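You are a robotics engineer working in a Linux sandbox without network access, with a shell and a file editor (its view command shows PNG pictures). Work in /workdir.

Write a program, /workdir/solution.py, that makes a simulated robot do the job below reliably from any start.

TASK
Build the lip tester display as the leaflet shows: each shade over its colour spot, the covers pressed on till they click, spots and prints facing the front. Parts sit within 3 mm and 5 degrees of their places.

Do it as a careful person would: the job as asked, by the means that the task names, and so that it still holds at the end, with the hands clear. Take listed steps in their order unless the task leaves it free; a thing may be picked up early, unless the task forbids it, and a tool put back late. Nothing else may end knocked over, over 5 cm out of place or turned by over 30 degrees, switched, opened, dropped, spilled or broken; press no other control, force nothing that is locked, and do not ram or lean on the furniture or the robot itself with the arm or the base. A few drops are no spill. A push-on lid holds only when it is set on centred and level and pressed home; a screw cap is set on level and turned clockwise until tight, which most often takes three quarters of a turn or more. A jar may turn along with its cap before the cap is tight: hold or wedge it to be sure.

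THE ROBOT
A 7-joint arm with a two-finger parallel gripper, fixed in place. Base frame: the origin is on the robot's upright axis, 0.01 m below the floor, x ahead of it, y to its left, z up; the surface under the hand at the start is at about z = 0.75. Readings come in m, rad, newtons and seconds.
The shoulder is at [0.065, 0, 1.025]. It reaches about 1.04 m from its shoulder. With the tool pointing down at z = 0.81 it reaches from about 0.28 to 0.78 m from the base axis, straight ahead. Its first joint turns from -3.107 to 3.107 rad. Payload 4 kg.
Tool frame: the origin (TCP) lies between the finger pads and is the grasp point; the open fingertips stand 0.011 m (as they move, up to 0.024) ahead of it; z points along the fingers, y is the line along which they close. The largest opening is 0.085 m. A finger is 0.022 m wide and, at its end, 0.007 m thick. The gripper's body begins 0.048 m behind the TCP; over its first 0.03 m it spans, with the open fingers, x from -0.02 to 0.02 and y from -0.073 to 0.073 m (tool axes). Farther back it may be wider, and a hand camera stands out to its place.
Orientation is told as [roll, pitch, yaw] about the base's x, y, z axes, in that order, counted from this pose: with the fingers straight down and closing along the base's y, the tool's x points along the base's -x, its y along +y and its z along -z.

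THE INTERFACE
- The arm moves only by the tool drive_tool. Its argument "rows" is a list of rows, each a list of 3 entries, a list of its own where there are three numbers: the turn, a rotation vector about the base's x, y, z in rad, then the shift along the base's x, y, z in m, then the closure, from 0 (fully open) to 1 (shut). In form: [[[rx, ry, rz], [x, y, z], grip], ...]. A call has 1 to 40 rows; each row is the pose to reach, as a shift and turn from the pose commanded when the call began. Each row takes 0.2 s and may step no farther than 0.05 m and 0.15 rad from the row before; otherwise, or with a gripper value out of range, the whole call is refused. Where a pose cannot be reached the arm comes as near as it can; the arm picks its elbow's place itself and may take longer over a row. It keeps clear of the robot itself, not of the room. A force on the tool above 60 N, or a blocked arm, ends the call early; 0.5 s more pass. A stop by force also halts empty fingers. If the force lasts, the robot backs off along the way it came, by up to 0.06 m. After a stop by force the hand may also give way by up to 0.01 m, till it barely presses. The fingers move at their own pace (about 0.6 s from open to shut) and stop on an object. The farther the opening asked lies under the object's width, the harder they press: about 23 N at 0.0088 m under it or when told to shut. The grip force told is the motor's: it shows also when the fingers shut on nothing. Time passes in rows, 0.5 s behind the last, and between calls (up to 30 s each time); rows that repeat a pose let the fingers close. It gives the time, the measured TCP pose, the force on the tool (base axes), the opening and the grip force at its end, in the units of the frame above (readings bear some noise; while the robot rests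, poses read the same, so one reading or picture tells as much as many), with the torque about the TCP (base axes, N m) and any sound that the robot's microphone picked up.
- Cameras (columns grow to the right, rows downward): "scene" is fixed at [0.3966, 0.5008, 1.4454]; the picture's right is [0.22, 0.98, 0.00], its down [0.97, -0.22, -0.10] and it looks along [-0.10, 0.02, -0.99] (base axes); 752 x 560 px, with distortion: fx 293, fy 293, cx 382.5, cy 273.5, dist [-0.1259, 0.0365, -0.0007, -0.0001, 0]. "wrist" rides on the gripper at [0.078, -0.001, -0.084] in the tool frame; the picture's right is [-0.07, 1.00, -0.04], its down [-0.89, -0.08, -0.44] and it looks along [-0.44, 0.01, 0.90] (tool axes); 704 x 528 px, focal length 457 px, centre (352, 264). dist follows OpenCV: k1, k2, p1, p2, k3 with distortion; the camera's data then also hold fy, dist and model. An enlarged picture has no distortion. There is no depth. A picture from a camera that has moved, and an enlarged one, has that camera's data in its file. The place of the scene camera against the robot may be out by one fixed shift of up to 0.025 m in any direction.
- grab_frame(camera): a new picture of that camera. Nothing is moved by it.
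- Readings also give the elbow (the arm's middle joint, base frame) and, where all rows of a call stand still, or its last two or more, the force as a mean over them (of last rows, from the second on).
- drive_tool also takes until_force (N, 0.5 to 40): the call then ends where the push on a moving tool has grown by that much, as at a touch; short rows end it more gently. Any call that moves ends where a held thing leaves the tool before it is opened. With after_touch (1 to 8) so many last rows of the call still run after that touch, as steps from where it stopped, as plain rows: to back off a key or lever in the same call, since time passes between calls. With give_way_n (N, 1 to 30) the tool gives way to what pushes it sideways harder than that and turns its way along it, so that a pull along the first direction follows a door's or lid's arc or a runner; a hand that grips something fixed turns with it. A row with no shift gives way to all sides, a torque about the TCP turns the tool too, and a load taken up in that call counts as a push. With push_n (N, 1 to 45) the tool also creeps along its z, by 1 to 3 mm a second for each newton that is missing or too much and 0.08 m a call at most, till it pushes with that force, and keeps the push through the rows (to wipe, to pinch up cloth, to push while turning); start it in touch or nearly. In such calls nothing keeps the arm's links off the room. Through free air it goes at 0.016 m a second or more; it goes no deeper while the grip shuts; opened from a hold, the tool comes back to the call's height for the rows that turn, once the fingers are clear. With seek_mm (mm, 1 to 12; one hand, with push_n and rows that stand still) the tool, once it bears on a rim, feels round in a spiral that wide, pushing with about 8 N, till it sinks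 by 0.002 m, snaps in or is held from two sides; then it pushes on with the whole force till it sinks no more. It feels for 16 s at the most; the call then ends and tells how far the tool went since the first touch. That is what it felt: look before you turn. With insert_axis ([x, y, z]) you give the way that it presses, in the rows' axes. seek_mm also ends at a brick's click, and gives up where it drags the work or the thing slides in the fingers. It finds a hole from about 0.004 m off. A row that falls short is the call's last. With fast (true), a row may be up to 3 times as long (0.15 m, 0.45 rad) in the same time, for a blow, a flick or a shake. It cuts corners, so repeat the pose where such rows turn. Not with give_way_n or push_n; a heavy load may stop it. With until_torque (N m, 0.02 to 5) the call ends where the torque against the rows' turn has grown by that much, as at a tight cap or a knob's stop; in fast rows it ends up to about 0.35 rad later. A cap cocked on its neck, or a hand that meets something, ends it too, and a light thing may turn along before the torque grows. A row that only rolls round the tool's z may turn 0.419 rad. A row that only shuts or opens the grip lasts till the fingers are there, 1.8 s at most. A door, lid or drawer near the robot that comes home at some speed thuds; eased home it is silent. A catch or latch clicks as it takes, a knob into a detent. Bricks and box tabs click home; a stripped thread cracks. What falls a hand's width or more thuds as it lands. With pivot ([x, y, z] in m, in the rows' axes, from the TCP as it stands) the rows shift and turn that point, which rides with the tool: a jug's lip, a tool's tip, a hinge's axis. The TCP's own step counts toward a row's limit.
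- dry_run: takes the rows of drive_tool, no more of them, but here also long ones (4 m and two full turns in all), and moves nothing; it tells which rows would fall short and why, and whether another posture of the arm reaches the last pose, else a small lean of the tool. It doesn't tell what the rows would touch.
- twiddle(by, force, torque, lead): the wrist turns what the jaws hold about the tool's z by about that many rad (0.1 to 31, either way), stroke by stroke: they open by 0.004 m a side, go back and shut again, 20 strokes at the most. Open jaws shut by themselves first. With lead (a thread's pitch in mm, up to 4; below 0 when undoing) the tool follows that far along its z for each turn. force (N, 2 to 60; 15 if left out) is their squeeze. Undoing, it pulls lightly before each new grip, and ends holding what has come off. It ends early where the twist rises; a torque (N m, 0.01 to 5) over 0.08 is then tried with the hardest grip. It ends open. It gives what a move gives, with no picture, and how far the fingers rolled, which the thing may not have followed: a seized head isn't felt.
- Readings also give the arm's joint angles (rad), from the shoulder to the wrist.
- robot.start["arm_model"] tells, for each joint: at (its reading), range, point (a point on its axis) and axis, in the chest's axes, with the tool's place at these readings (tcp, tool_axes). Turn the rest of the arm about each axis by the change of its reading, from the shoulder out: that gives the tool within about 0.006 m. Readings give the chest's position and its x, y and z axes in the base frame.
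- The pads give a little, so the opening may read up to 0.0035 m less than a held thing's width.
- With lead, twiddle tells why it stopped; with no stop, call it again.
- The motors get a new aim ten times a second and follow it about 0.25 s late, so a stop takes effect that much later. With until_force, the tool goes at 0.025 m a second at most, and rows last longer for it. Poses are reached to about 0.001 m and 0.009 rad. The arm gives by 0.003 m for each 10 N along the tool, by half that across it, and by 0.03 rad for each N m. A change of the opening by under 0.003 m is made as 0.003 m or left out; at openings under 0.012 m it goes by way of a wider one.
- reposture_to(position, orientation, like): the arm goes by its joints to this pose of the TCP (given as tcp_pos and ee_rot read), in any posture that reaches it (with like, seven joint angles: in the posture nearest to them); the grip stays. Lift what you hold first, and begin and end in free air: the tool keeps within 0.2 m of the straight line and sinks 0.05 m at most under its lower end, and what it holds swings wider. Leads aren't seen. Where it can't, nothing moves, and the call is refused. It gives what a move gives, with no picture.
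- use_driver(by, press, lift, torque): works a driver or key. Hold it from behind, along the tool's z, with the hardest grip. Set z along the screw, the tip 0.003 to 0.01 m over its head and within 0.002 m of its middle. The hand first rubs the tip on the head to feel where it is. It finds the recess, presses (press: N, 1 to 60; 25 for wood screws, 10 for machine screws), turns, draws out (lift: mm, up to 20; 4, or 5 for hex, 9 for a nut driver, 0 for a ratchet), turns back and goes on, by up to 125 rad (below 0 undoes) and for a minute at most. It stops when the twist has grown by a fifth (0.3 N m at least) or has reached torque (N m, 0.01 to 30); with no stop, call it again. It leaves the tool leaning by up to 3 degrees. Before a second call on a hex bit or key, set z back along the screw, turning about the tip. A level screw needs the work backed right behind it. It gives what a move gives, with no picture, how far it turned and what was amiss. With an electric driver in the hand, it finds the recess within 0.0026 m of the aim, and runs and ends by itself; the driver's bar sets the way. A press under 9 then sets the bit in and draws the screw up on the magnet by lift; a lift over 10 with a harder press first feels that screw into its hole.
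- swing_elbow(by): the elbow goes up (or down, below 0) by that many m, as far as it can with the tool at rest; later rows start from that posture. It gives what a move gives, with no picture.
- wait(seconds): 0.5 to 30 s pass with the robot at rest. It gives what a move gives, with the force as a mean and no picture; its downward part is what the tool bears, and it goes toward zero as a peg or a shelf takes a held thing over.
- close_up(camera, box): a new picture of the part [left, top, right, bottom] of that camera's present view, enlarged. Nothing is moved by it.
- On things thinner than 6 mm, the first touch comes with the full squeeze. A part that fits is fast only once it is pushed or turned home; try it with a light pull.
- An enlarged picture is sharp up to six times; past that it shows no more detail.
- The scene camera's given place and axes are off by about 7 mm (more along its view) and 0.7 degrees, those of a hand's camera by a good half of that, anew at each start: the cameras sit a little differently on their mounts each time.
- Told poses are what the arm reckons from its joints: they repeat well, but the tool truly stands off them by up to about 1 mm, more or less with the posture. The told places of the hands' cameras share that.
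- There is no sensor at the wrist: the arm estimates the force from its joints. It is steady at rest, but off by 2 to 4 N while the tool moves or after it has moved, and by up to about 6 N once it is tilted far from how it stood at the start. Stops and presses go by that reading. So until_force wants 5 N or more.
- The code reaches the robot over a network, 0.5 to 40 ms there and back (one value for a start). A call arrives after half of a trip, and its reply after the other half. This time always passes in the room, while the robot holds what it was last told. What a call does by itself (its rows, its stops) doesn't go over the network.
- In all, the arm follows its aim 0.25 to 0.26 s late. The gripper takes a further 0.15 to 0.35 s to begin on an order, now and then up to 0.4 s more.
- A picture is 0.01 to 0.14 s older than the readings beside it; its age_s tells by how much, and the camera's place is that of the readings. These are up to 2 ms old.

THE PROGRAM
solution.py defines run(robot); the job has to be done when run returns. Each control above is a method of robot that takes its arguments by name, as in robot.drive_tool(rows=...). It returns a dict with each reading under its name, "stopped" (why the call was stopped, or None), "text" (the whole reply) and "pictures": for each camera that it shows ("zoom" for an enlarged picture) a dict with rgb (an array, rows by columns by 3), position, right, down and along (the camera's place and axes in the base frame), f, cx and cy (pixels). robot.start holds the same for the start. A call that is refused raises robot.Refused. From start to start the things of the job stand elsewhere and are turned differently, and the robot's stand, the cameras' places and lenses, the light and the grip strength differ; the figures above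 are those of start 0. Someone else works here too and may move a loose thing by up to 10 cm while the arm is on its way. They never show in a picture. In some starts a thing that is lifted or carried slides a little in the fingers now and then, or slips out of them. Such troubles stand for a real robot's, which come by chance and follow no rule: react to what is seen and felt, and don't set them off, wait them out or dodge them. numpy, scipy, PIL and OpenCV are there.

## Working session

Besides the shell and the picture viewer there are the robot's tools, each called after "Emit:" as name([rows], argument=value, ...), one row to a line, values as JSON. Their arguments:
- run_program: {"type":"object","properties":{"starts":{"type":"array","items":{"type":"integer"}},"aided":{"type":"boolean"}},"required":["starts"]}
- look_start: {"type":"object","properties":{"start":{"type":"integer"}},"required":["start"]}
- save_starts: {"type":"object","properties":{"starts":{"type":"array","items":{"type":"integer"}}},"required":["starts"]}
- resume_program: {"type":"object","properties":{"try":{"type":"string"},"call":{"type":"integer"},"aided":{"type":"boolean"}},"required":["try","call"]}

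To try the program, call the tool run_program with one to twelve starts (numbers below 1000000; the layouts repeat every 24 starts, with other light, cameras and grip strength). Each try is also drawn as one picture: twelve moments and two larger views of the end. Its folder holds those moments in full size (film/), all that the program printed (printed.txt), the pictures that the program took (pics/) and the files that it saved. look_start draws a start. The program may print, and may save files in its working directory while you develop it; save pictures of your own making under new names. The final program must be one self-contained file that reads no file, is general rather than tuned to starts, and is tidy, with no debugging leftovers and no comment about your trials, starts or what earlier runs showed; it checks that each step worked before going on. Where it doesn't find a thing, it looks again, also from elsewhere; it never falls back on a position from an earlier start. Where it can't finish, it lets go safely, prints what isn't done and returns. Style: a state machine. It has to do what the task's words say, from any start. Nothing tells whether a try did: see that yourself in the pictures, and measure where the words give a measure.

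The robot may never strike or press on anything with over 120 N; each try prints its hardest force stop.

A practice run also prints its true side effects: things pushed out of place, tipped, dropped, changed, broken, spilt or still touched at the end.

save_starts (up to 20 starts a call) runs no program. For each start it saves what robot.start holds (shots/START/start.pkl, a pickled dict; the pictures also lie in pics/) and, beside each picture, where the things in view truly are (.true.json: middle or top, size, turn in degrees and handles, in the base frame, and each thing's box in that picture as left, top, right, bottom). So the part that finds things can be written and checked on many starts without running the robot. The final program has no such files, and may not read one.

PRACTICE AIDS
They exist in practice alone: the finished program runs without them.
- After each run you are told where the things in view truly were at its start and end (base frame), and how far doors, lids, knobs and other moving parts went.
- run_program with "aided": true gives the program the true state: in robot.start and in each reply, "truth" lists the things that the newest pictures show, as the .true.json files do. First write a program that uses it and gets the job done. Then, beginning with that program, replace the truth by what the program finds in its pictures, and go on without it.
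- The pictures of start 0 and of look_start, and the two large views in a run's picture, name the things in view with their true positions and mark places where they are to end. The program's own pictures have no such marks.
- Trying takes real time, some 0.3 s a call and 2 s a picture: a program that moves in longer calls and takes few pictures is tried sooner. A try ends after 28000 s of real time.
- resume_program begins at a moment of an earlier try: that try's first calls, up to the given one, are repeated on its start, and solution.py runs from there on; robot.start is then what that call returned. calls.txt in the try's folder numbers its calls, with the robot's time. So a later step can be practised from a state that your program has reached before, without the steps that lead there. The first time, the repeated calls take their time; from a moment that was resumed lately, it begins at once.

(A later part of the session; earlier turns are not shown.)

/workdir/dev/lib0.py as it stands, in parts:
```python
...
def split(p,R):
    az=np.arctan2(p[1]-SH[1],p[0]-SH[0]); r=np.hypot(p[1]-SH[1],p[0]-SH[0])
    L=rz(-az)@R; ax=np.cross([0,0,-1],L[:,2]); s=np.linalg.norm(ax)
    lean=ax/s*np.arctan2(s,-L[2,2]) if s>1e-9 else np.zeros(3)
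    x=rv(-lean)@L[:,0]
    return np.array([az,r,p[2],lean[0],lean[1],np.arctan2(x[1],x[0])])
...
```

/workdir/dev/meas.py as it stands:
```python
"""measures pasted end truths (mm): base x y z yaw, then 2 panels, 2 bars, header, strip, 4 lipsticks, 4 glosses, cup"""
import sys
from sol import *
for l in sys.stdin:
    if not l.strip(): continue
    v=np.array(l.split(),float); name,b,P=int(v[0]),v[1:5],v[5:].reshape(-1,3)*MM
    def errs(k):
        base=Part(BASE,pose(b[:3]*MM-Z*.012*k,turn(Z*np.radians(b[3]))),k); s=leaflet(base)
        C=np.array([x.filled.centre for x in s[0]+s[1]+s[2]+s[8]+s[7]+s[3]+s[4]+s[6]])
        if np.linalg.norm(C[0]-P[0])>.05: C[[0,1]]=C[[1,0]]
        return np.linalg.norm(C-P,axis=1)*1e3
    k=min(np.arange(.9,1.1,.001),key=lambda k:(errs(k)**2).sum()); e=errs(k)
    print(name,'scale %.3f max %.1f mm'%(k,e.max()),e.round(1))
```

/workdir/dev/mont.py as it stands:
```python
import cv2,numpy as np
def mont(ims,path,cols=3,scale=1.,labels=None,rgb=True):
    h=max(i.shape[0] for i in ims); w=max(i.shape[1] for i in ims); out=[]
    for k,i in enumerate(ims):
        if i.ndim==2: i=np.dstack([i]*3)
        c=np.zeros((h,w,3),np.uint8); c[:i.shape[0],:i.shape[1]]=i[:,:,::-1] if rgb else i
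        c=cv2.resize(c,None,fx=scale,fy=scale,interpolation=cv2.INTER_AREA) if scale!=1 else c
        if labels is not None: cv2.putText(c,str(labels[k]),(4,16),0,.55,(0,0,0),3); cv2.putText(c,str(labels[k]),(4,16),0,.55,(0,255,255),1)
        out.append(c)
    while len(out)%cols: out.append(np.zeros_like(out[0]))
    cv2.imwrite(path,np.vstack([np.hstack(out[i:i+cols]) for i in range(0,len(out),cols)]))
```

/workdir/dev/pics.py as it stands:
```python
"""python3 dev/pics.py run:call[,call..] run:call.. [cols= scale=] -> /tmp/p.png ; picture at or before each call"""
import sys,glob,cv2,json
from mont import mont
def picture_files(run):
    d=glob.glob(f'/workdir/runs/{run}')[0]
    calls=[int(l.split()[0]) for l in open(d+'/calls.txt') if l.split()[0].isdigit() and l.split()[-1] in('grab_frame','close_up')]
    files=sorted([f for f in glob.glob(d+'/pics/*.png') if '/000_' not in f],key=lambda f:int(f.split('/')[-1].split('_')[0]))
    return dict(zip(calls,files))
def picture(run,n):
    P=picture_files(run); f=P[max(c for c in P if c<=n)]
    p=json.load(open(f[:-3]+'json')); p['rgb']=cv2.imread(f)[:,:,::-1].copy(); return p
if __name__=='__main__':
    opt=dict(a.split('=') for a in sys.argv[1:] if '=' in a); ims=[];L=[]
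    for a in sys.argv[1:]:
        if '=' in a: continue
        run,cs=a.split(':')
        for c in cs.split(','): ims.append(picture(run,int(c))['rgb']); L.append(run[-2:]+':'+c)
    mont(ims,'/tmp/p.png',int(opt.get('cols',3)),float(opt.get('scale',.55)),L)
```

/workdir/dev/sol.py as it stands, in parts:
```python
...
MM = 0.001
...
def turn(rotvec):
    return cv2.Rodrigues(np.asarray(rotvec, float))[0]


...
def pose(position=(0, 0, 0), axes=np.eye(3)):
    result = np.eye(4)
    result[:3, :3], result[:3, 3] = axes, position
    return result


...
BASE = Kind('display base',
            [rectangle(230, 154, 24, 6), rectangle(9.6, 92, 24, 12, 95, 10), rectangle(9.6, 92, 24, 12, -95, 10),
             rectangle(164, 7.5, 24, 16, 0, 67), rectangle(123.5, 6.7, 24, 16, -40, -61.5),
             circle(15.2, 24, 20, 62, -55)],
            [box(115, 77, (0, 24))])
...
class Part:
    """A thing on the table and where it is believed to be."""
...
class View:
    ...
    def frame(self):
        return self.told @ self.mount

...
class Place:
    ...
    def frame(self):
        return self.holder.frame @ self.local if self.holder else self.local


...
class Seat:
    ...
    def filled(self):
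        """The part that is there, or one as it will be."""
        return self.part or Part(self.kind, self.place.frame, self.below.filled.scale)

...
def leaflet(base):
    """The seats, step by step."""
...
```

Emit:
run_program(starts=[307,308,309,310,311,312,313])

```text
start 307: the program ran to its end; ended at 1075 s after 660 calls; force stops 0; side effects: none; picture: runs/051_start307/film.png
truly, at the start (base frame, m): display base middle [0.523, 0.542, 0.745], turned 114.0 degrees; stepped side panel middle [0.415, 0.78, 0.779], turned -123.0 degrees; stepped side panel middle [0.395, 0.749, 0.779], turned 57.0 degrees; lipstick bar middle [0.254, 0.56, 0.742], turned -39.0 degrees; gloss bar middle [0.31, 0.678, 0.742], turned -49.0 degrees; header card middle [0.434, 0.809, 0.832], turned 147.0 degrees; price strip middle [0.376, 0.72, 0.756], turned -33.0 degrees; matt lipstick middle [0.34, 0.434, 0.765], turned 15.0 degrees; matt lipstick middle [0.459, 0.201, 0.765], turned 147.0 degrees; matt lipstick middle [0.544, 0.189, 0.765], turned 29.0 degrees; matt lipstick middle [0.403, 0.318, 0.765], turned -159.0 degrees; sealed lip gloss middle [0.652, 0.393, 0.777], turned -96.0 degrees; sealed lip gloss middle [0.692, 0.325, 0.777], turned -172.0 degrees; sealed lip gloss middle [0.672, 0.359, 0.777], turned -174.0 degrees; sealed lip gloss middle [0.712, 0.291, 0.777], turned 0.0 degrees; wand cup middle [0.388, 0.41, 0.763], turned 60.0 degrees
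truly, at the end (base frame, m): display base middle [0.493, 0.522, 0.745], turned 114.0 degrees; stepped side panel middle [0.521, 0.437, 0.782], turned 114.0 degrees; stepped side panel middle [0.449, 0.6, 0.782], turned 114.0 degrees; lipstick bar middle [0.507, 0.528, 0.783], turned 114.0 degrees; gloss bar middle [0.467, 0.51, 0.821], turned 114.0 degrees; header card middle [0.437, 0.496, 0.835], turned 114.0 degrees; price strip middle [0.561, 0.51, 0.759], turned 114.0 degrees; matt lipstick middle [0.53, 0.477, 0.811], turned 10.0 degrees; matt lipstick middle [0.514, 0.511, 0.811], turned -173.0 degrees; matt lipstick middle [0.499, 0.545, 0.811], turned 68.0 degrees; matt lipstick middle [0.484, 0.579, 0.811], turned 149.0 degrees; sealed lip gloss middle [0.491, 0.458, 0.855], turned -43.0 degrees; sealed lip gloss middle [0.475, 0.493, 0.855], turned -118.0 degrees; sealed lip gloss middle [0.46, 0.527, 0.855], turned -75.0 degrees; sealed lip gloss middle [0.445, 0.561, 0.855], turned 68.0 degrees; wand cup middle [0.517, 0.595, 0.77], turned 38.0 degrees
choose: the shades are hard to tell
choose: the shades are hard to tell
The display is built.

start 308: the program ran to its end; ended at 827 s after 493 calls; force stops 0; side effects: none; picture: runs/051_start308/film.png
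truly, at the start (base frame, m): display base middle [0.539, 0.187, 0.748], turned -147.0 degrees; stepped side panel middle [0.587, 0.443, 0.784], turned 155.0 degrees; stepped side panel middle [0.552, 0.459, 0.784], turned -25.0 degrees; lipstick bar middle [0.314, 0.421, 0.745], turned 105.0 degrees; gloss bar middle [0.399, 0.465, 0.745], turned -85.0 degrees; header card middle [0.62, 0.428, 0.838], turned 65.0 degrees; price strip middle [0.52, 0.474, 0.759], turned -115.0 degrees; matt lipstick middle [0.437, 0.038, 0.769], turned -59.0 degrees; matt lipstick middle [0.74, 0.181, 0.769], turned -167.0 degrees; matt lipstick middle [0.403, 0.139, 0.769], turned -123.0 degrees; matt lipstick middle [0.365, 0.195, 0.769], turned 75.0 degrees; sealed lip gloss middle [0.679, -0.021, 0.781], turned 2.0 degrees; sealed lip gloss middle [0.673, 0.019, 0.781], turned -65.0 degrees; sealed lip gloss middle [0.691, -0.102, 0.781], turned -155.0 degrees; sealed lip gloss middle [0.685, -0.062, 0.781], turned 180.0 degrees; wand cup middle [0.452, -0.161, 0.767], turned 109.0 degrees
truly, at the end (base frame, m): display base middle [0.539, 0.187, 0.748], turned -147.0 degrees; stepped side panel middle [0.467, 0.129, 0.787], turned -147.0 degrees; stepped side panel middle [0.623, 0.229, 0.787], turned -147.0 degrees; lipstick bar middle [0.532, 0.2, 0.788], turned -147.0 degrees; gloss bar middle [0.556, 0.162, 0.827], turned -147.0 degrees; header card middle [0.574, 0.133, 0.841], turned -147.0 degrees; price strip middle [0.539, 0.258, 0.762], turned -147.0 degrees; matt lipstick middle [0.581, 0.232, 0.816], turned -112.0 degrees; matt lipstick middle [0.548, 0.211, 0.816], turned 153.0 degrees; matt lipstick middle [0.515, 0.188, 0.816], turned 122.0 degrees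; matt lipstick middle [0.483, 0.167, 0.816], turned -44.0 degrees; sealed lip gloss middle [0.606, 0.194, 0.863], turned 51.0 degrees; sealed lip gloss middle [0.573, 0.173, 0.863], turned -48.0 degrees; sealed lip gloss middle [0.54, 0.152, 0.863], turned -97.0 degrees; sealed lip gloss middle [0.507, 0.13, 0.863], turned -162.0 degrees; wand cup middle [0.46, 0.199, 0.775], turned -100.0 degrees
The display is built.

start 309: the program ran to its end; ended at 869 s after 545 calls; force stops 0; side effects: none; picture: runs/051_start309/film.png
truly, at the start (base frame, m): display base middle [0.315, 0.522, 0.754], turned 55.0 degrees; stepped side panel middle [0.138, 0.695, 0.791], turned -101.0 degrees; stepped side panel middle [0.13, 0.656, 0.791], turned 79.0 degrees; lipstick bar middle [-0.072, 0.493, 0.751], turned 165.0 degrees; gloss bar middle [0.061, 0.513, 0.751], turned -27.0 degrees; header card middle [0.145, 0.732, 0.848], turned 169.0 degrees; price strip middle [0.123, 0.62, 0.766], turned -11.0 degrees; matt lipstick middle [0.447, 0.117, 0.775], turned 29.0 degrees; matt lipstick middle [0.389, 0.199, 0.775], turned -91.0 degrees; matt lipstick middle [0.641, 0.363, 0.775], turned 140.0 degrees; matt lipstick middle [0.275, 0.369, 0.775], turned 67.0 degrees; sealed lip gloss middle [0.507, 0.488, 0.788], turned -95.0 degrees; sealed lip gloss middle [0.588, 0.463, 0.788], turned 111.0 degrees; sealed lip gloss middle [0.467, 0.501, 0.788], turned 124.0 degrees; sealed lip gloss middle [0.548, 0.475, 0.788], turned -34.0 degrees; wand cup middle [0.306, 0.271, 0.773], turned 30.0 degrees
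truly, at the end (base frame, m): display base middle [0.315, 0.522, 0.754], turned 55.0 degrees; stepped side panel middle [0.252, 0.449, 0.794], turned 55.0 degrees; stepped side panel middle [0.361, 0.607, 0.794], turned 55.0 degrees; lipstick bar middle [0.327, 0.515, 0.795], turned 55.0 degrees; gloss bar middle [0.289, 0.541, 0.836], turned 55.0 degrees; header card middle [0.26, 0.561, 0.851], turned 55.0 degrees; price strip middle [0.343, 0.454, 0.769], turned 55.0 degrees; matt lipstick middle [0.292, 0.466, 0.825], turned 129.0 degrees; matt lipstick middle [0.316, 0.499, 0.825], turned -50.0 degrees; matt lipstick middle [0.338, 0.533, 0.825], turned -136.0 degrees; matt lipstick middle [0.362, 0.566, 0.825], turned 136.0 degrees; sealed lip gloss middle [0.255, 0.492, 0.873], turned -68.0 degrees; sealed lip gloss middle [0.278, 0.525, 0.873], turned 136.0 degrees; sealed lip gloss middle [0.301, 0.558, 0.873], turned 161.0 degrees; sealed lip gloss middle [0.324, 0.591, 0.873], turned 7.0 degrees; wand cup middle [0.396, 0.542, 0.782], turned -46.0 degrees
The display is built.

start 310: the program ran to its end; ended at 994 s after 581 calls; force stops 0; side effects: none; picture: runs/051_start310/film.png
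truly, at the start (base frame, m): display base middle [0.486, 0.337, 0.744], turned -50.0 degrees; stepped side panel middle [0.42, 0.596, 0.78], turned -148.0 degrees; stepped side panel middle [0.389, 0.576, 0.78], turned -148.0 degrees; lipstick bar middle [0.332, 0.333, 0.741], turned 120.0 degrees; gloss bar middle [0.206, 0.374, 0.741], turned -56.0 degrees; header card middle [0.451, 0.615, 0.833], turned 122.0 degrees; price strip middle [0.358, 0.558, 0.756], turned -58.0 degrees; matt lipstick middle [0.619, 0.232, 0.765], turned 95.0 degrees; matt lipstick middle [0.636, 0.402, 0.765], turned -110.0 degrees; matt lipstick middle [0.641, 0.343, 0.765], turned 79.0 degrees; matt lipstick middle [0.564, 0.201, 0.765], turned -156.0 degrees; sealed lip gloss middle [0.686, 0.111, 0.777], turned -172.0 degrees; sealed lip gloss middle [0.666, 0.145, 0.777], turned -150.0 degrees; sealed lip gloss middle [0.707, 0.076, 0.777], turned -73.0 degrees; sealed lip gloss middle [0.645, 0.179, 0.777], turned -157.0 degrees; wand cup middle [0.284, 0.263, 0.763], turned -94.0 degrees
truly, at the end (base frame, m): display base middle [0.486, 0.337, 0.744], turned -50.0 degrees; stepped side panel middle [0.436, 0.413, 0.783], turned -50.0 degrees; stepped side panel middle [0.553, 0.274, 0.783], turned -50.0 degrees; lipstick bar middle [0.476, 0.329, 0.783], turned -50.0 degrees; gloss bar middle [0.51, 0.357, 0.822], turned -50.0 degrees; header card middle [0.535, 0.379, 0.836], turned -50.0 degrees; price strip middle [0.417, 0.33, 0.759], turned -50.0 degrees; matt lipstick middle [0.44, 0.374, 0.812], turned 145.0 degrees; matt lipstick middle [0.464, 0.344, 0.812], turned -56.0 degrees; matt lipstick middle [0.489, 0.315, 0.812], turned 63.0 degrees; matt lipstick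 middle [0.514, 0.285, 0.812], turned -155.0 degrees; sealed lip gloss middle [0.473, 0.401, 0.857], turned -116.0 degrees; sealed lip gloss middle [0.498, 0.372, 0.857], turned -80.0 degrees; sealed lip gloss middle [0.523, 0.343, 0.857], turned -80.0 degrees; sealed lip gloss middle [0.547, 0.313, 0.857], turned -102.0 degrees; wand cup middle [0.485, 0.258, 0.771], turned -35.0 degrees
pick: the cover is not between the fingers
The display is built.

start 311: the program ran to its end; ended at 1100 s after 594 calls; force stops 0; side effects: none; picture: runs/051_start311/film.png
truly, at the start (base frame, m): display base middle [0.495, 0.431, 0.762], turned 80.0 degrees; stepped side panel middle [0.282, 0.59, 0.802], turned -149.0 degrees; stepped side panel middle [0.246, 0.569, 0.802], turned -149.0 degrees; lipstick bar middle [0.362, 0.746, 0.759], turned 112.0 degrees; gloss bar middle [0.151, 0.459, 0.759], turned -46.0 degrees; header card middle [0.315, 0.61, 0.861], turned 121.0 degrees; price strip middle [0.212, 0.549, 0.775], turned -59.0 degrees; matt lipstick middle [0.832, 0.311, 0.785], turned -158.0 degrees; matt lipstick middle [0.318, 0.341, 0.785], turned 151.0 degrees; matt lipstick middle [0.405, 0.23, 0.785], turned 135.0 degrees; matt lipstick middle [0.699, 0.341, 0.785], turned 9.0 degrees; sealed lip gloss middle [0.682, 0.247, 0.799], turned 101.0 degrees; sealed lip gloss middle [0.608, 0.298, 0.799], turned 64.0 degrees; sealed lip gloss middle [0.645, 0.273, 0.799], turned 89.0 degrees; sealed lip gloss middle [0.719, 0.222, 0.799], turned 153.0 degrees; wand cup middle [0.433, 0.18, 0.783], turned -119.0 degrees
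truly, at the end (base frame, m): display base middle [0.495, 0.431, 0.762], turned 80.0 degrees; stepped side panel middle [0.467, 0.333, 0.805], turned 80.0 degrees; stepped side panel middle [0.503, 0.532, 0.805], turned 80.0 degrees; lipstick bar middle [0.511, 0.429, 0.806], turned 80.0 degrees; gloss bar middle [0.463, 0.437, 0.849], turned 80.0 degrees; header card middle [0.427, 0.443, 0.864], turned 80.0 degrees; price strip middle [0.551, 0.377, 0.778], turned 80.0 degrees; matt lipstick middle [0.5, 0.366, 0.837], turned -34.0 degrees; matt lipstick middle [0.508, 0.408, 0.837], turned 52.0 degrees; matt lipstick middle [0.515, 0.45, 0.837], turned 38.0 degrees; matt lipstick middle [0.523, 0.492, 0.837], turned -31.0 degrees; sealed lip gloss middle [0.452, 0.375, 0.888], turned 127.0 degrees; sealed lip gloss middle [0.459, 0.417, 0.888], turned 83.0 degrees; sealed lip gloss middle [0.467, 0.459, 0.888], turned 117.0 degrees; sealed lip gloss middle [0.474, 0.501, 0.888], turned -177.0 degrees; wand cup middle [0.564, 0.485, 0.792], turned -146.0 degrees
insert: the side panel does not go into its place
insert: the side panel does not go into its place
The display is built.

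start 312: the program ran to its end; ended at 851 s after 505 calls; force stops 0; side effects: none; picture: runs/051_start312/film.png
truly, at the start (base frame, m): display base middle [0.51, 0.435, 0.762], turned 121.0 degrees; stepped side panel middle [0.404, 0.658, 0.801], turned -145.0 degrees; stepped side panel middle [0.37, 0.635, 0.801], turned -145.0 degrees; lipstick bar middle [0.259, 0.577, 0.759], turned 128.0 degrees; gloss bar middle [0.135, 0.545, 0.759], turned 124.0 degrees; header card middle [0.435, 0.681, 0.86], turned 125.0 degrees; price strip middle [0.338, 0.613, 0.775], turned -55.0 degrees; matt lipstick middle [0.822, 0.253, 0.785], turned 54.0 degrees; matt lipstick middle [0.704, 0.302, 0.785], turned -123.0 degrees; matt lipstick middle [0.61, 0.481, 0.785], turned -76.0 degrees; matt lipstick middle [0.656, 0.404, 0.785], turned -149.0 degrees; sealed lip gloss middle [0.608, 0.248, 0.798], turned -54.0 degrees; sealed lip gloss middle [0.639, 0.217, 0.798], turned -14.0 degrees; sealed lip gloss middle [0.671, 0.186, 0.798], turned -74.0 degrees; sealed lip gloss middle [0.577, 0.279, 0.798], turned -83.0 degrees; wand cup middle [0.414, 0.336, 0.783], turned 60.0 degrees
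truly, at the end (base frame, m): display base middle [0.51, 0.435, 0.762], turned 121.0 degrees; stepped side panel middle [0.552, 0.345, 0.804], turned 120.0 degrees; stepped side panel middle [0.451, 0.516, 0.804], turned 120.0 degrees; lipstick bar middle [0.524, 0.444, 0.805], turned 121.0 degrees; gloss bar middle [0.482, 0.419, 0.847], turned 121.0 degrees; header card middle [0.45, 0.4, 0.863], turned 120.0 degrees; price strip middle [0.586, 0.432, 0.778], turned 121.0 degrees; matt lipstick middle [0.555, 0.39, 0.836], turned 70.0 degrees; matt lipstick middle [0.535, 0.427, 0.836], turned -82.0 degrees; matt lipstick middle [0.513, 0.462, 0.836], turned 55.0 degrees; matt lipstick middle [0.492, 0.498, 0.836], turned -161.0 degrees; sealed lip gloss middle [0.513, 0.364, 0.886], turned -6.0 degrees; sealed lip gloss middle [0.493, 0.401, 0.886], turned 46.0 degrees; sealed lip gloss middle [0.471, 0.437, 0.886], turned -14.0 degrees; sealed lip gloss middle [0.45, 0.472, 0.886], turned -55.0 degrees; wand cup middle [0.527, 0.52, 0.791], turned -6.0 degrees
The display is built.

start 313: the program ran to its end; ended at 959 s after 554 calls; force stops 0; side effects: none; picture: runs/051_start313/film.png
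truly, at the start (base frame, m): display base middle [0.465, 0.456, 0.756], turned -151.0 degrees; stepped side panel middle [0.37, 0.717, 0.796], turned -148.0 degrees; stepped side panel middle [0.335, 0.695, 0.796], turned -148.0 degrees; lipstick bar middle [0.233, 0.605, 0.753], turned 138.0 degrees; gloss bar middle [0.196, 0.526, 0.753], turned 127.0 degrees; header card middle [0.404, 0.738, 0.856], turned 122.0 degrees; price strip middle [0.301, 0.674, 0.769], turned -58.0 degrees; matt lipstick middle [0.398, 0.261, 0.779], turned 104.0 degrees; matt lipstick middle [0.718, 0.3, 0.779], turned 4.0 degrees; matt lipstick middle [0.507, 0.134, 0.779], turned -166.0 degrees; matt lipstick middle [0.643, 0.388, 0.779], turned 64.0 degrees; sealed lip gloss middle [0.66, 0.213, 0.793], turned -116.0 degrees; sealed lip gloss middle [0.636, 0.251, 0.793], turned 167.0 degrees; sealed lip gloss middle [0.684, 0.175, 0.793], turned 35.0 degrees; sealed lip gloss middle [0.611, 0.289, 0.793], turned 109.0 degrees; wand cup middle [0.46, 0.125, 0.777], turned -81.0 degrees
truly, at the end (base frame, m): display base middle [0.465, 0.456, 0.756], turned -151.0 degrees; stepped side panel middle [0.381, 0.397, 0.799], turned -151.0 degrees; stepped side panel middle [0.559, 0.498, 0.799], turned -151.0 degrees; lipstick bar middle [0.458, 0.471, 0.8], turned -151.0 degrees; gloss bar middle [0.482, 0.427, 0.844], turned -151.0 degrees; header card middle [0.498, 0.395, 0.86], turned -151.0 degrees; price strip middle [0.47, 0.534, 0.772], turned -151.0 degrees; matt lipstick middle [0.515, 0.503, 0.832], turned 164.0 degrees; matt lipstick middle [0.477, 0.481, 0.832], turned -55.0 degrees; matt lipstick middle [0.44, 0.46, 0.832], turned 149.0 degrees; matt lipstick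 middle [0.402, 0.44, 0.832], turned 1.0 degrees; sealed lip gloss middle [0.538, 0.459, 0.883], turned -102.0 degrees; sealed lip gloss middle [0.501, 0.437, 0.883], turned -179.0 degrees; sealed lip gloss middle [0.464, 0.417, 0.883], turned 66.0 degrees; sealed lip gloss middle [0.425, 0.395, 0.883], turned 120.0 degrees; wand cup middle [0.378, 0.476, 0.786], turned 21.0 degrees
The display is built.
```

```bash
cd /workdir/dev && python3 meas.py <<'E'
307 493 522 745 114 521 437 782 449 600 782 507 528 783 467 510 821 437 496 835 561 510 759 530 477 811 514 511 811 499 545 811 484 579 811 491 458 855 475 493 855 460 527 855 445 561 855 517 595 770
308 539 187 748 -147 467 129 787 623 229 787 532 200 788 556 162 827 574 133 841 539 258 762 581 232 816 548 211 816 515 188 816 483 167 816 606 194 863 573 173 863 540 152 863 507 130 863 460 199 775
309 315 522 754 55 252 449 794 361 607 794 327 515 795 289 541 836 260 561 851 343 454 769 292 466 825 316 499 825 338 533 825 362 566 825 255 492 873 278 525 873 301 558 873 324 591 873 396 542 782
310 486 337 744 -50 436 413 783 553 274 783 476 329 783 510 357 822 535 379 836 417 330 759 440 374 812 464 344 812 489 315 812 514 285 812 473 401 857 498 372 857 523 343 857 547 313 857 485 258 771
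311 495 431 762 80 467 333 805 503 532 805 511 429 806 463 437 849 427 443 864 551 377 778 500 366 837 508 408 837 515 450 837 523 492 837 452 375 888 459 417 888 467 459 888 474 501 888 564 485 792
312 510 435 762 121 552 345 804 451 516 804 524 444 805 482 419 847 450 400 863 586 432 778 555 390 836 535 427 836 513 462 836 492 498 836 513 364 886 493 401 886 471 437 886 450 472 886 527 520 791
313 465 456 756 -151 381 397 799 559 498 799 458 471 800 482 427 844 498 395 860 470 534 772 515 503 832 477 481 832 440 460 832 402 440 832 538 459 883 501 437 883 464 417 883 425 395 883 378 476 786
E
python3 pics.py 051_start307:9999 051_start308:9999 051_start309:9999 051_start310:9999 051_start311:9999 051_start312:9999 051_start313:9999 cols=4 scale=0.62
```

```text
307 scale 0.934 max 2.2 mm [0.5 1.  1.3 0.9 1.3 1.3 1.5 0.7 0.8 1.  2.2 1.3 1.5 1.7 1.2]
308 scale 0.973 max 1.7 mm [0.8 1.3 1.2 0.8 0.9 0.7 1.5 1.4 0.9 1.2 1.7 1.5 1.5 0.7 0.8]
309 scale 1.009 max 3.3 mm [0.4 1.  1.8 0.8 0.5 0.7 2.4 2.2 3.3 3.1 1.6 1.4 1.3 1.2 0.7]
310 scale 0.960 max 3.0 mm [1.7 1.6 1.7 1.  0.7 1.9 3.  2.1 2.6 2.5 1.  1.5 2.  1.1 1.4]
311 scale 1.065 max 2.3 mm [1.  1.4 0.9 1.3 2.3 1.3 0.8 1.2 1.  1.4 1.7 1.5 1.9 1.7 1.1]
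312 scale 1.049 max 2.0 mm [1.1 1.7 1.  1.1 1.3 1.  1.2 2.  1.  1.3 1.2 1.2 1.1 0.9 1.2]
313 scale 1.077 max 3.0 mm [0.5 2.  1.2 1.2 3.  1.  2.  1.1 1.7 1.8 1.4 0.8 1.8 0.2 0.7]
```

View /tmp/p.png

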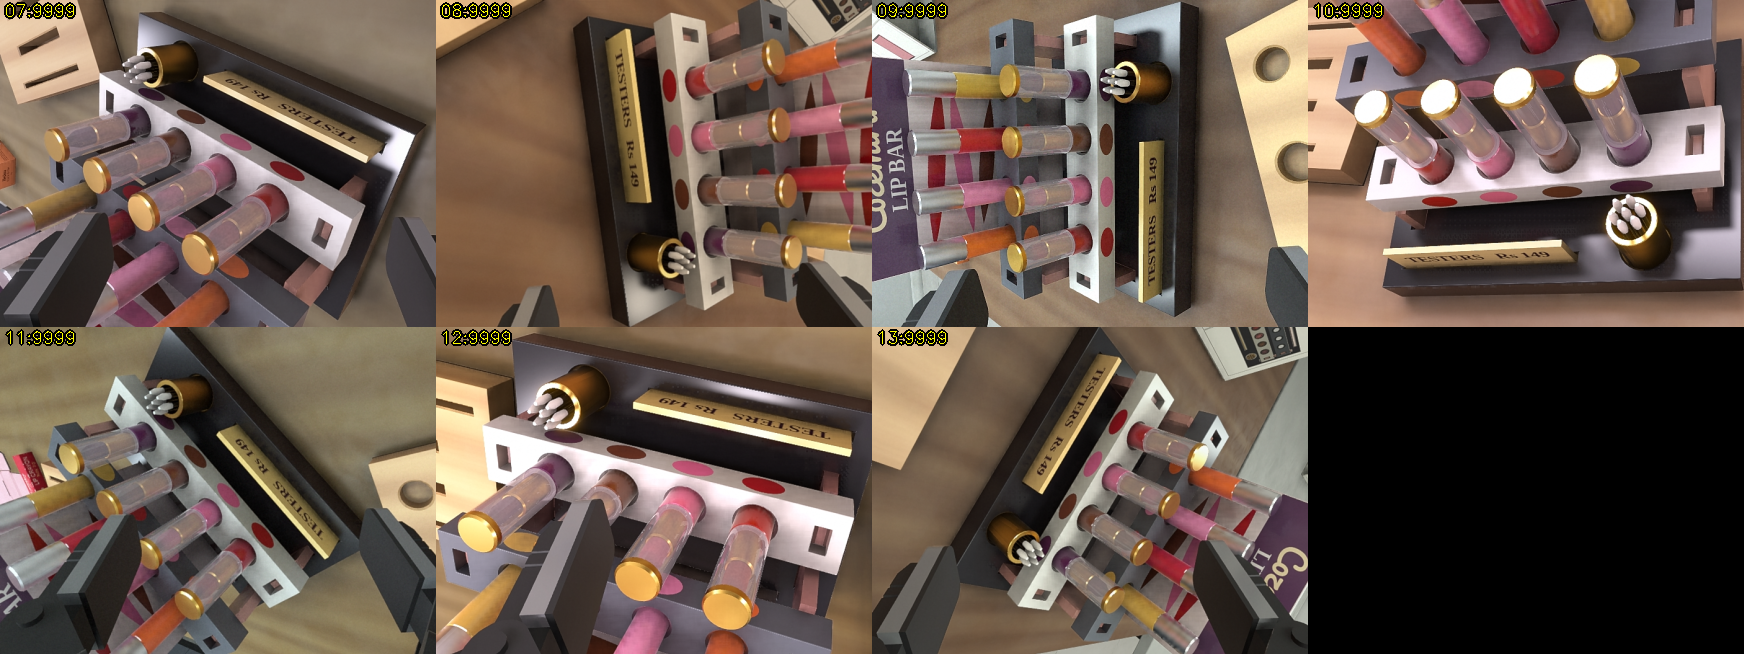

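```bash
cd /workdir/dev && cat > ends.txt <<'E'
300 377 404 742 73 338 313 784 397 502 784 392 401 785 346 414 827 311 424 842 425 345 758 374 341 816 386 381 816 398 421 816 411 461 816 328 354 865 340 393 865 352 434 865 364 473 865 451 449 771
301 520 384 753 39 438 332 794 590 453 794 530 373 795 501 410 835 478 437 851 528 311 768 482 335 825 514 361 825 546 387 825 579 412 825 453 372 873 485 398 873 517 423 873 549 448 873 605 380 781
302 262 483 755 -53 327 412 795 213 567 795 250 476 796 287 502 837 315 524 852 188 479 770 214 524 826 238 492 826 262 460 826 286 427 826 251 551 874 275 519 874 299 487 874 322 453 874 255 400 783
303 503 274 758 93 498 177 798 488 370 798 519 274 800 472 273 840 435 270 856 567 237 773 522 214 830 520 254 830 518 295 830 516 336 830 475 213 878 472 253 878 471 294 878 468 334 878 555 340 786
304 247 454 759 36 170 409 797 314 514 797 257 443 798 230 478 835 211 505 850 251 385 774 211 410 826 242 432 826 272 454 826 302 477 826 185 445 870 215 467 870 246 490 870 276 512 870 325 448 785
305 294 554 746 -129 358 618 784 245 479 784 283 564 784 317 536 822 343 514 836 273 619 760 319 608 812 295 579 812 271 550 812 248 520 812 352 580 857 330 551 857 306 522 857 282 493 857 217 541 772
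306 462 315 762 -73 499 229 801 445 409 801 450 312 802 493 325 842 525 335 856 394 336 776 433 369 831 444 331 831 455 293 831 467 256 831 475 381 878 486 344 878 498 305 878 509 268 878 429 241 789
307 493 522 745 114 521 437 782 449 600 782 507 528 783 467 510 821 437 496 835 561 510 759 530 477 811 514 511 811 499 545 811 484 579 811 491 458 855 475 493 855 460 527 855 445 561 855 517 595 770
308 539 187 748 -147 467 129 787 623 229 787 532 200 788 556 162 827 574 133 841 539 258 762 581 232 816 548 211 816 515 188 816 483 167 816 606 194 863 573 173 863 540 152 863 507 130 863 460 199 775
309 315 522 754 55 252 449 794 361 607 794 327 515 795 289 541 836 260 561 851 343 454 769 292 466 825 316 499 825 338 533 825 362 566 825 255 492 873 278 525 873 301 558 873 324 591 873 396 542 782
310 486 337 744 -50 436 413 783 553 274 783 476 329 783 510 357 822 535 379 836 417 330 759 440 374 812 464 344 812 489 315 812 514 285 812 473 401 857 498 372 857 523 343 857 547 313 857 485 258 771
311 495 431 762 80 467 333 805 503 532 805 511 429 806 463 437 849 427 443 864 551 377 778 500 366 837 508 408 837 515 450 837 523 492 837 452 375 888 459 417 888 467 459 888 474 501 888 564 485 792
312 510 435 762 121 552 345 804 451 516 804 524 444 805 482 419 847 450 400 863 586 432 778 555 390 836 535 427 836 513 462 836 492 498 836 513 364 886 493 401 886 471 437 886 450 472 886 527 520 791
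313 465 456 756 -151 381 397 799 559 498 799 458 471 800 482 427 844 498 395 860 470 534 772 515 503 832 477 481 832 440 460 832 402 440 832 538 459 883 501 437 883 464 417 883 425 395 883 378 476 786
E
cat > meas2.py <<'E'
from sol import *
np.set_printoptions(precision=1,suppress=True,linewidth=200)
E=[]
for l in open('ends.txt'):
    v=np.array(l.split(),float); name,b,P=int(v[0]),v[1:5],v[5:].reshape(-1,3)*MM
    def errs(k):
        base=Part(BASE,pose(b[:3]*MM-Z*.012*k,turn(Z*np.radians(b[3]))),k); s=leaflet(base)
        C=np.array([x.filled.centre for x in s[0]+s[1]+s[2]+s[8]+s[7]+s[3]+s[4]+s[6]]); Q=P.copy()
        if np.linalg.norm(C[0]-P[0])>.05: Q[[0,1]]=Q[[1,0]]
        return (Q-C)@base.frame[:3,:3]*1e3
    k=min(np.arange(.9,1.1,.001),key=lambda k:(errs(k)**2).sum()); E.append(errs(k))
E=np.array(E)
for n,i in dict(panel=[0,1],wbar=[2],gbar=[3],header=[4],strip=[5],lip=[6,7,8,9],gloss=[10,11,12,13],cup=[14]).items():
    e=E[:,i].reshape(-1,3); print(n,'mean',e.mean(0),'sd',e.std(0),'min',e.min(0),'max',e.max(0))
e=(E[:,6:10]-E[:,[2]]).reshape(-1,3); print('lip-bar',e.mean(0),e.std(0),np.linalg.norm(e,axis=1).max())
print('header',E[:,4,:2].T); print('wbar',E[:,2,:2].T); print('lipmean',E[:,6:10,:2].mean(1).T); print('glossmean',E[:,10:14,:2].mean(1).T); print('panelmean',E[:,:2,:2].mean(1).T)
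E
python3 meas2.py; python3 - <<'E'
import json,glob
f=sorted(glob.glob('/workdir/shots/*/pics/*scene*.true.json'))[0]
print(open(f).read()[:900])
E
```

```text
panel mean [-0.  -0.1  0.5] sd [0.6 0.8 0.4] min [-1.5 -1.9 -0.2] max [0.9 1.4 1.1]
wbar mean [-0.   0.2 -0.1] sd [1.  1.1 0.3] min [-1.6 -1.2 -0.5] max [1.6 2.4 0.3]
gbar mean [ 0.1 -0.2  0.2] sd [0.6 0.7 0.4] min [-0.8 -1.  -0.6] max [1.6 1.6 0.8]
header mean [ 0.  -0.7  0.1] sd [0.6 0.9 0.3] min [-1.  -2.8 -0.4] max [0.9 0.3 0.6]
strip mean [-0.1  0.7 -0. ] sd [0.7 0.5 0.4] min [-1.3 -0.2 -0.7] max [1.1 1.7 0.9]
lip mean [0.1 0.3 0. ] sd [1.2 1.2 0.3] min [-1.9 -1.6 -0.6] max [2.5 2.9 0.5]
gloss mean [ 0.1 -0.2  0.2] sd [1.1 0.8 0.2] min [-1.8 -1.9 -0.1] max [2.  2.  0.6]
cup mean [-0.1  0.2  0.2] sd [0.6 0.6 0.3] min [-1.  -0.7 -0.7] max [1.1 1.3 0.7]
lip-bar [0.2 0.1 0.1] [0.5 0.6 0.3] 1.708889335554327
header [[-0.2  0.7 -0.8 -0.4  0.9  0.2 -0.7 -1.   0.1  0.4 -0.7  0.   0.9  0.7]
 [-1.  -0.7 -0.5 -0.  -0.8  0.3  0.2 -0.8 -0.8 -0.2  0.2 -2.3 -0.8 -2.8]]
wbar [[ 1.5  0.8 -1.6 -0.8  1.6 -0.8 -0.6 -0.2 -1.2  1.1 -0.3  0.8  0.5 -1.1]
 [ 0.4  0.5  1.3 -0.7 -0.6 -0.7  2.4 -1.2 -0.1  1.3  1.6 -0.1 -0.9 -0.4]]
lipmean [[ 1.6  1.5 -1.4 -0.1  1.6 -1.2 -1.  -0.1 -0.7  2.  -0.2  0.9  0.8 -1.6]
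 [ 0.2  0.9  1.2 -0.8 -0.3 -0.7  2.2 -1.   0.2  1.9  2.5 -0.6 -0.8 -0.1]]
glossmean [[ 0.   1.8 -0.7  1.1  1.1 -1.2 -0.3 -0.9 -1.2  1.3  0.1  1.3  0.4 -0.8]
 [-0.5  0.2 -0.3 -0.6 -0.2 -0.3  0.5 -1.4 -0.4  0.3  1.4 -0.8 -0.3 -0.3]]
panelmean [[ 0.6  0.7 -0.4  0.   0.4 -0.4 -0.9  0.1 -0.7  0.   0.5 -0.3  0.5 -0.3]
 [-0.3  0.2  0.2 -0.2 -0.4 -0.1  0.9 -0.6  0.2  0.3  1.1 -0.5 -0.9 -0.9]]
{"time_s": 0.0, "things": [{"name": "display base", "centre": [0.51, 0.435, 0.762], "size": [0.241, 0.162, 0.025], "yaw": 121.0, "tilt": 0, "foot_top_z": [0.75, 0.775], "box": [305, 307, 437, 435]}, {"name": "stepped side panel", "centre": [0.404, 0.658, 0.801], "size": [0.008, 0.094, 0.092], "yaw": -145.0, "tilt": 0, "foot_top_z": [0.755, 0.847], "box": [443, 285, 476, 321]}, {"name": "stepped side panel", "centre": [0.37, 0.635, 0.801], "size": [0.008, 0.094, 0.092], "yaw": -145.0, "tilt": 0, "foot_top_z": [0.755, 0.847], "box": [429, 273, 462, 308]}, {"name": "lipstick bar", "centre": [0.259, 0.577, 0.759], "size": [0.227, 0.04, 0.019], "yaw": 128.0, "tilt": 0, "foot_top_z": [0.75, 0.769], "box": [370, 207, 446, 292]}, {"name": "gloss bar", "centre": [0.135, 0.545, 0.759], "size": [0.227, 0.04, 0.019], "yaw": 124.0, "tilt": 0, "foot_top_z": [0.75, 0.769], "box": [344, 164, 423, 241]},
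```

View /workdir/runs/051_start309/film.png

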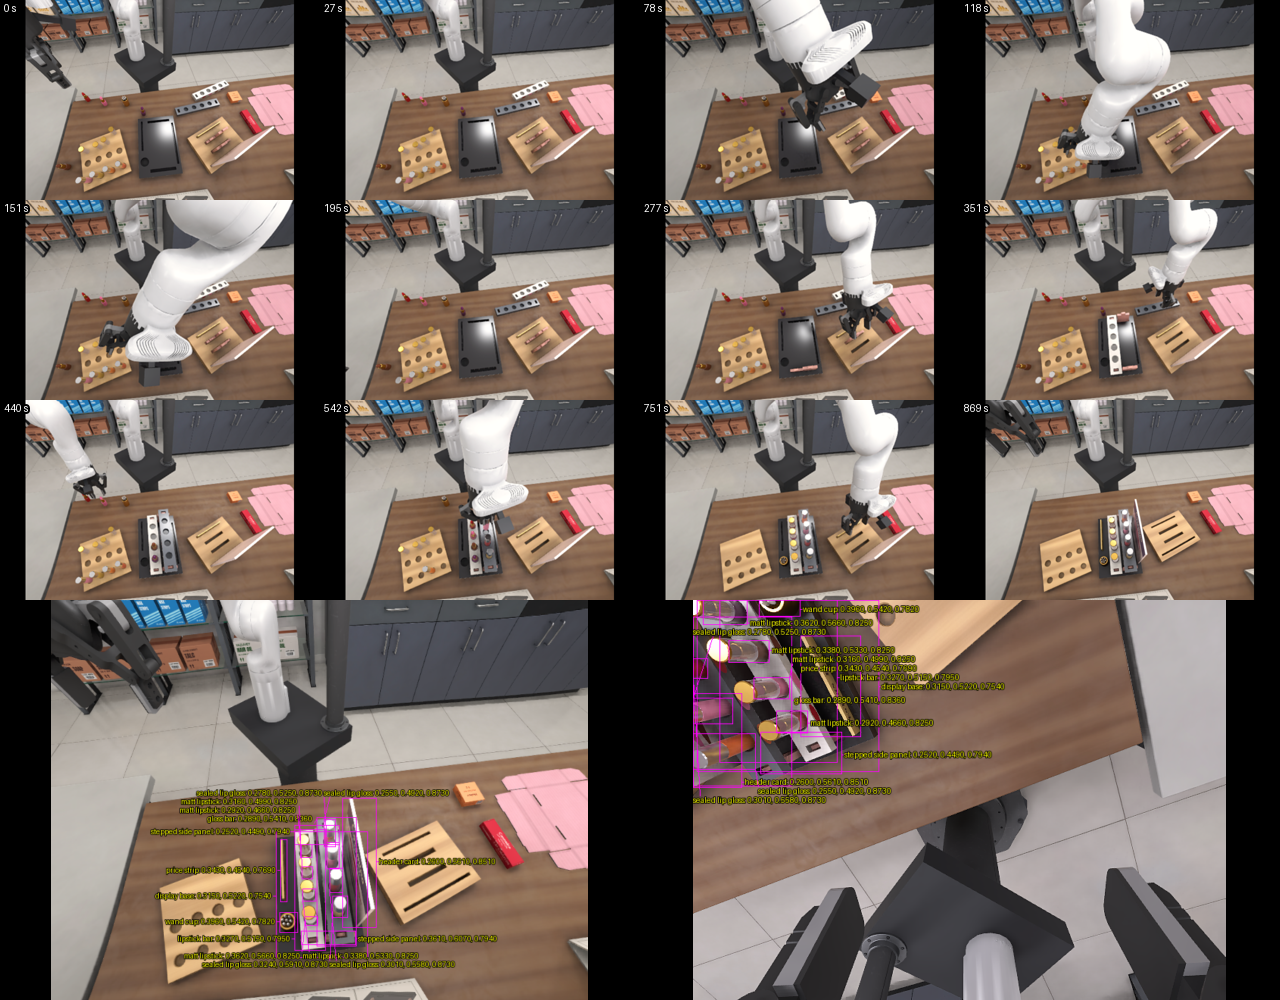

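```bash
cd /workdir/dev && cat raw.py pics.py; tail -32 ../runs/051_start313/calls.txt | tr '\n' ';'; echo; cd ..; for d in runs/04[0-8]*; do [ -f $d/log.txt ] && echo $(basename $d) $(grep -E "refit (straighten|check|review|inspect) header" $d/log.txt | tail -4 | sed -E 's/.*refit (..)[a-z]* header card +([0-9]+) ([0-9.]+) d (\[[^]]*\]).*/\1 \3 \4/') $(grep -o "header card\[[^]]*\] y-*[0-9]* t[0-9]*" $d/log.txt); done | cut -c1-200 | tail -50
```

```text
"""a scene for a run without saved states, from the base's true pose"""
from st import *
from pics import picture_files,picture
def raw(run,centre,yaw,scale):
    P=picture_files(run); mount=np.eye(4); V={}
    cam=pose([.078,-.001,-.084],turn(rotvec_of(np.array([[-.07,1,-.04],[-.89,-.08,-.44],[-.44,.01,.9]]).T)))
    def view(c):
        v=View(picture(run,c),mount); v.blockers=[s.moved(v.told@inverse(cam)) for s in finger_solids(OPEN)]; v.call=c; return v
    base=Part(BASE,pose(np.array(centre)-Z*.012*scale,turn(Z*np.radians(yaw))),scale); W=[view(c) for c in P if 36<c<60]
    for reach in (.012,.004,.002): fit(base,W,resting(base,.01,.01),reach=reach,sizing=.03,mounting=1)
    return base,view,P
"""python3 dev/pics.py run:call[,call..] run:call.. [cols= scale=] -> /tmp/p.png ; picture at or before each call"""
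import sys,glob,cv2,json
from mont import mont
def picture_files(run):
    d=glob.glob(f'/workdir/runs/{run}')[0]
    calls=[int(l.split()[0]) for l in open(d+'/calls.txt') if l.split()[0].isdigit() and l.split()[-1] in('grab_frame','close_up')]
    files=sorted([f for f in glob.glob(d+'/pics/*.png') if '/000_' not in f],key=lambda f:int(f.split('/')[-1].split('_')[0]))
    return dict(zip(calls,files))
def picture(run,n):
    P=picture_files(run); f=P[max(c for c in P if c<=n)]
    p=json.load(open(f[:-3]+'json')); p['rgb']=cv2.imread(f)[:,:,::-1].copy(); return p
if __name__=='__main__':
    opt=dict(a.split('=') for a in sys.argv[1:] if '=' in a); ims=[];L=[]
    for a in sys.argv[1:]:
        if '=' in a: continue
        run,cs=a.split(':')
        for c in cs.split(','): ims.append(picture(run,int(c))['rgb']); L.append(run[-2:]+':'+c)
    mont(ims,'/tmp/p.png',int(opt.get('cols',3)),float(opt.get('scale',.55)),L)
523 904.2 s drive_tool;524 907.0 s drive_tool;525 907.1 s close_up;526 909.3 s drive_tool;527 909.3 s close_up;528 913.6 s drive_tool;529 913.6 s grab_frame;530 916.4 s drive_tool;531 921.3 s drive_tool;532 922.2 s drive_tool;533 924.0 s drive_tool;534 926.6 s drive_tool;535 926.6 s close_up;536 929.0 s drive_tool;537 929.0 s close_up;538 932.9 s drive_tool;539 933.0 s grab_frame;540 935.7 s drive_tool;541 938.6 s drive_tool;542 939.6 s drive_tool;543 941.5 s drive_tool;544 944.1 s drive_tool;545 944.1 s close_up;546 946.4 s drive_tool;547 946.4 s close_up;548 950.0 s drive_tool;549 950.1 s close_up;550 952.6 s drive_tool;551 952.6 s close_up;552 955.1 s drive_tool;553 955.1 s close_up;554 959.2 s drive_tool;
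041_start109 re 0.86 [-0.4 0.7 0.1] re 0.83 [-0.3 0.5 0. ] re 0.80 [-0.4 0.4 -0. ] re 0.85 [-0.2 0.4 0.1] header card[118.2 139.5 -3.1] y77 t0
042_start109
043_start113 re 0.86 [-0.1 0.3 0. ] st 0.93 [0.6 0.3 0. ] ch 0.92 [0.7 0.3 0. ] re 0.96 [-0.4 0.5 0.4]
043_start49 re 0.91 [-0.1 0.3 0.1] st 0.84 [ 0.3 -0.1 0. ] ch 0.87 [ 0.3 -0.1 0. ] re 0.90 [-0.6 -0.5 0. ]
043_start54 header card[-152. -354. -2.8] y-55 t0
043_start57 st 0.92 [-1.2 3.8 0.1] ch 0.93 [-1.2 3.9 0.1] re 0.95 [-0.5 1.1 0.4] re 0.94 [-0.5 1.2 0.4]
043_start67 re 0.72 [0.4 0.5 0. ] st 0.91 [-1.8 -0.6 0. ] ch 0.93 [-1.9 -0.7 0. ] re 0.93 [ 0.4 -0.7 0.2]
043_start69 re 0.80 [-0.2 0.1 0. ] st 0.78 [ 0.4 -0.1 0. ] ch 0.84 [ 0.4 -0.1 0. ] re 0.86 [ 0.6 -0.2 0. ]
044_start140 re 0.91 [0.3 0.3 0.5] re 0.83 [0. 0.6 0. ] re 0.79 [-0. 0.1 0. ] re 0.75 [0.1 0.3 0. ] header card[-199.2 -223.3 -3.5] y-148 t0
044_start141 re 0.59 [0.2 0.4 0. ] st 0.88 [-0.5 -0. 0. ] ch 0.90 [-0.6 -0. 0. ] re 0.92 [ 0.3 -0.3 0.3]
044_start142 st 0.91 [-2.5 -2.6 0.1] st 0.91 [ 0.1 -0.2 0. ] ch 0.91 [ 0.1 -0.2 0. ] re 0.93 [-0.3 -0.1 0.1]
044_start143 header card[145. 137.3 -2.8] y41 t0
044_start144 st 0.92 [0.6 1.5 0.1] ch 0.93 [-3. -0.6 0. ] re 0.91 [-0.5 -0.2 0.1] re 0.92 [-0.3 -0.1 -0. ]
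044_start146 re 0.90 [0.1 0.3 0.1] re 0.84 [-0. 0.1 0.2] re 0.87 [0.2 0.1 0.1] re 0.76 [0.3 0.5 0. ] header card[ 272.7 -250.8 -2.6] y-3 t0
044_start147 st 0.93 [0. 0.9 0. ] ch 0.92 [0.1 0.9 0. ] re 0.94 [-0.1 0.8 0.2] re 0.89 [0.2 1.1 0.1]
045_start140 re 0.90 [0.1 0.1 0.2] header card[-199.2 -223.3 -3.5] y-148 t0
045_start143 re 0.93 [0.3 0.3 0.1] st 0.87 [-1.2 0.2 0. ] ch 0.93 [-0.9 1.7 0. ] re 0.78 [-0.5 -0.1 0.2]
045_start146 st 0.90 [3.2 4.2 0.2] st 0.92 [-0.3 1.9 0.2] in 0.96 [0.8 0.6 0.1] re 0.94 [ 0.7 -0.6 0. ]
045_start148 re 0.94 [-0. 0.3 0.2] re 0.91 [0.3 0.2 0.1] re 0.87 [-0. 0.3 0.1] re 0.89 [0.1 0.2 0. ] header card[197.2 171.6 -3.1] y94 t0
045_start54 re 0.71 [-0.1 -0.6 0.1] re 0.82 [ 0. -0.2 0. ] re 0.70 [ 0.7 0.9 -0. ] re 0.72 [0.1 0.2 0. ] header card[-152. -354. -2.8] y-55 t0
047_start200 st 0.92 [0.1 0.1 0.1] ch 0.93 [0.3 0.2 0.1] re 0.84 [-0. 0.2 0.2]
047_start204 st 0.91 [-3. 1.7 0. ] st 0.92 [1.5 0.3 0. ] ch 0.93 [1.5 0.3 0. ] re 0.86 [0.4 0.1 0.1]
047_start205 st 0.90 [ 0.1 -0.4 0. ] ch 0.88 [ 0.1 -0.5 0. ] re 0.95 [ 0.1 -0.6 0.5]
047_start207 st 0.89 [4. 0.3 0. ] st 0.89 [-0.4 -0. 0.1] ch 0.89 [-0.9 -0.1 0. ] re 0.92 [-0.2 -0.3 -0. ]
047_start208 st 0.87 [ 2.7 -3. 0.1] st 0.88 [0.6 0.1 0. ] ch 0.88 [0.6 0.1 0. ] re 0.93 [-0.5 -0.4 0.1]
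047_start209 st 0.91 [ 2.7 -1.8 0.1] st 0.94 [ 0.8 -0.4 0.1] ch 0.92 [ 3.3 -2.4 0.1] re 0.94 [ 1.6 -2.1 0.1]
047_start210 re 0.81 [ 1. -5.1 -2.8] st 0.79 [-1. 0.6 0. ] ch 0.84 [-1.1 0.6 0. ] re 0.93 [-0.8 0.7 0.1]
048_start211 in 0.93 [-0.1 0. 0.1] st 0.82 [-0.8 0.6 0. ] ch 0.80 [-0.9 0.7 0. ] re 0.89 [ 0. 0.8 -0. ]
048_start212 in 0.92 [-0.3 0.2 0.2] st 0.92 [0.2 0.7 0. ] ch 0.92 [0.1 0.7 0. ] re 0.90 [-0.4 -0.1 0.2]
048_start213 in 0.92 [-0.7 -2.5 0.4] st 0.89 [-1. 1.6 0. ] ch 0.90 [-3.8 3.5 0. ] re 0.94 [-1.4 0.4 0.4]
048_start214 st 0.88 [-3. -1.4 0. ] st 0.92 [-0.1 0.9 0.1] ch 0.91 [-0.1 0.9 0.1] re 0.95 [-0.5 0.5 0.1]
048_start215 in 0.95 [ 0.1 -0.5 0.1] st 0.91 [0.5 1.6 0. ] ch 0.91 [0.5 1.6 0. ] re 0.89 [ 0.5 -0.1 0.1]
048_start216 in 0.92 [0.7 0.4 0.2] st 0.88 [-0.2 1.8 0. ] ch 0.90 [-0.2 1.8 0. ] re 0.89 [0.7 0.5 0.1]
```

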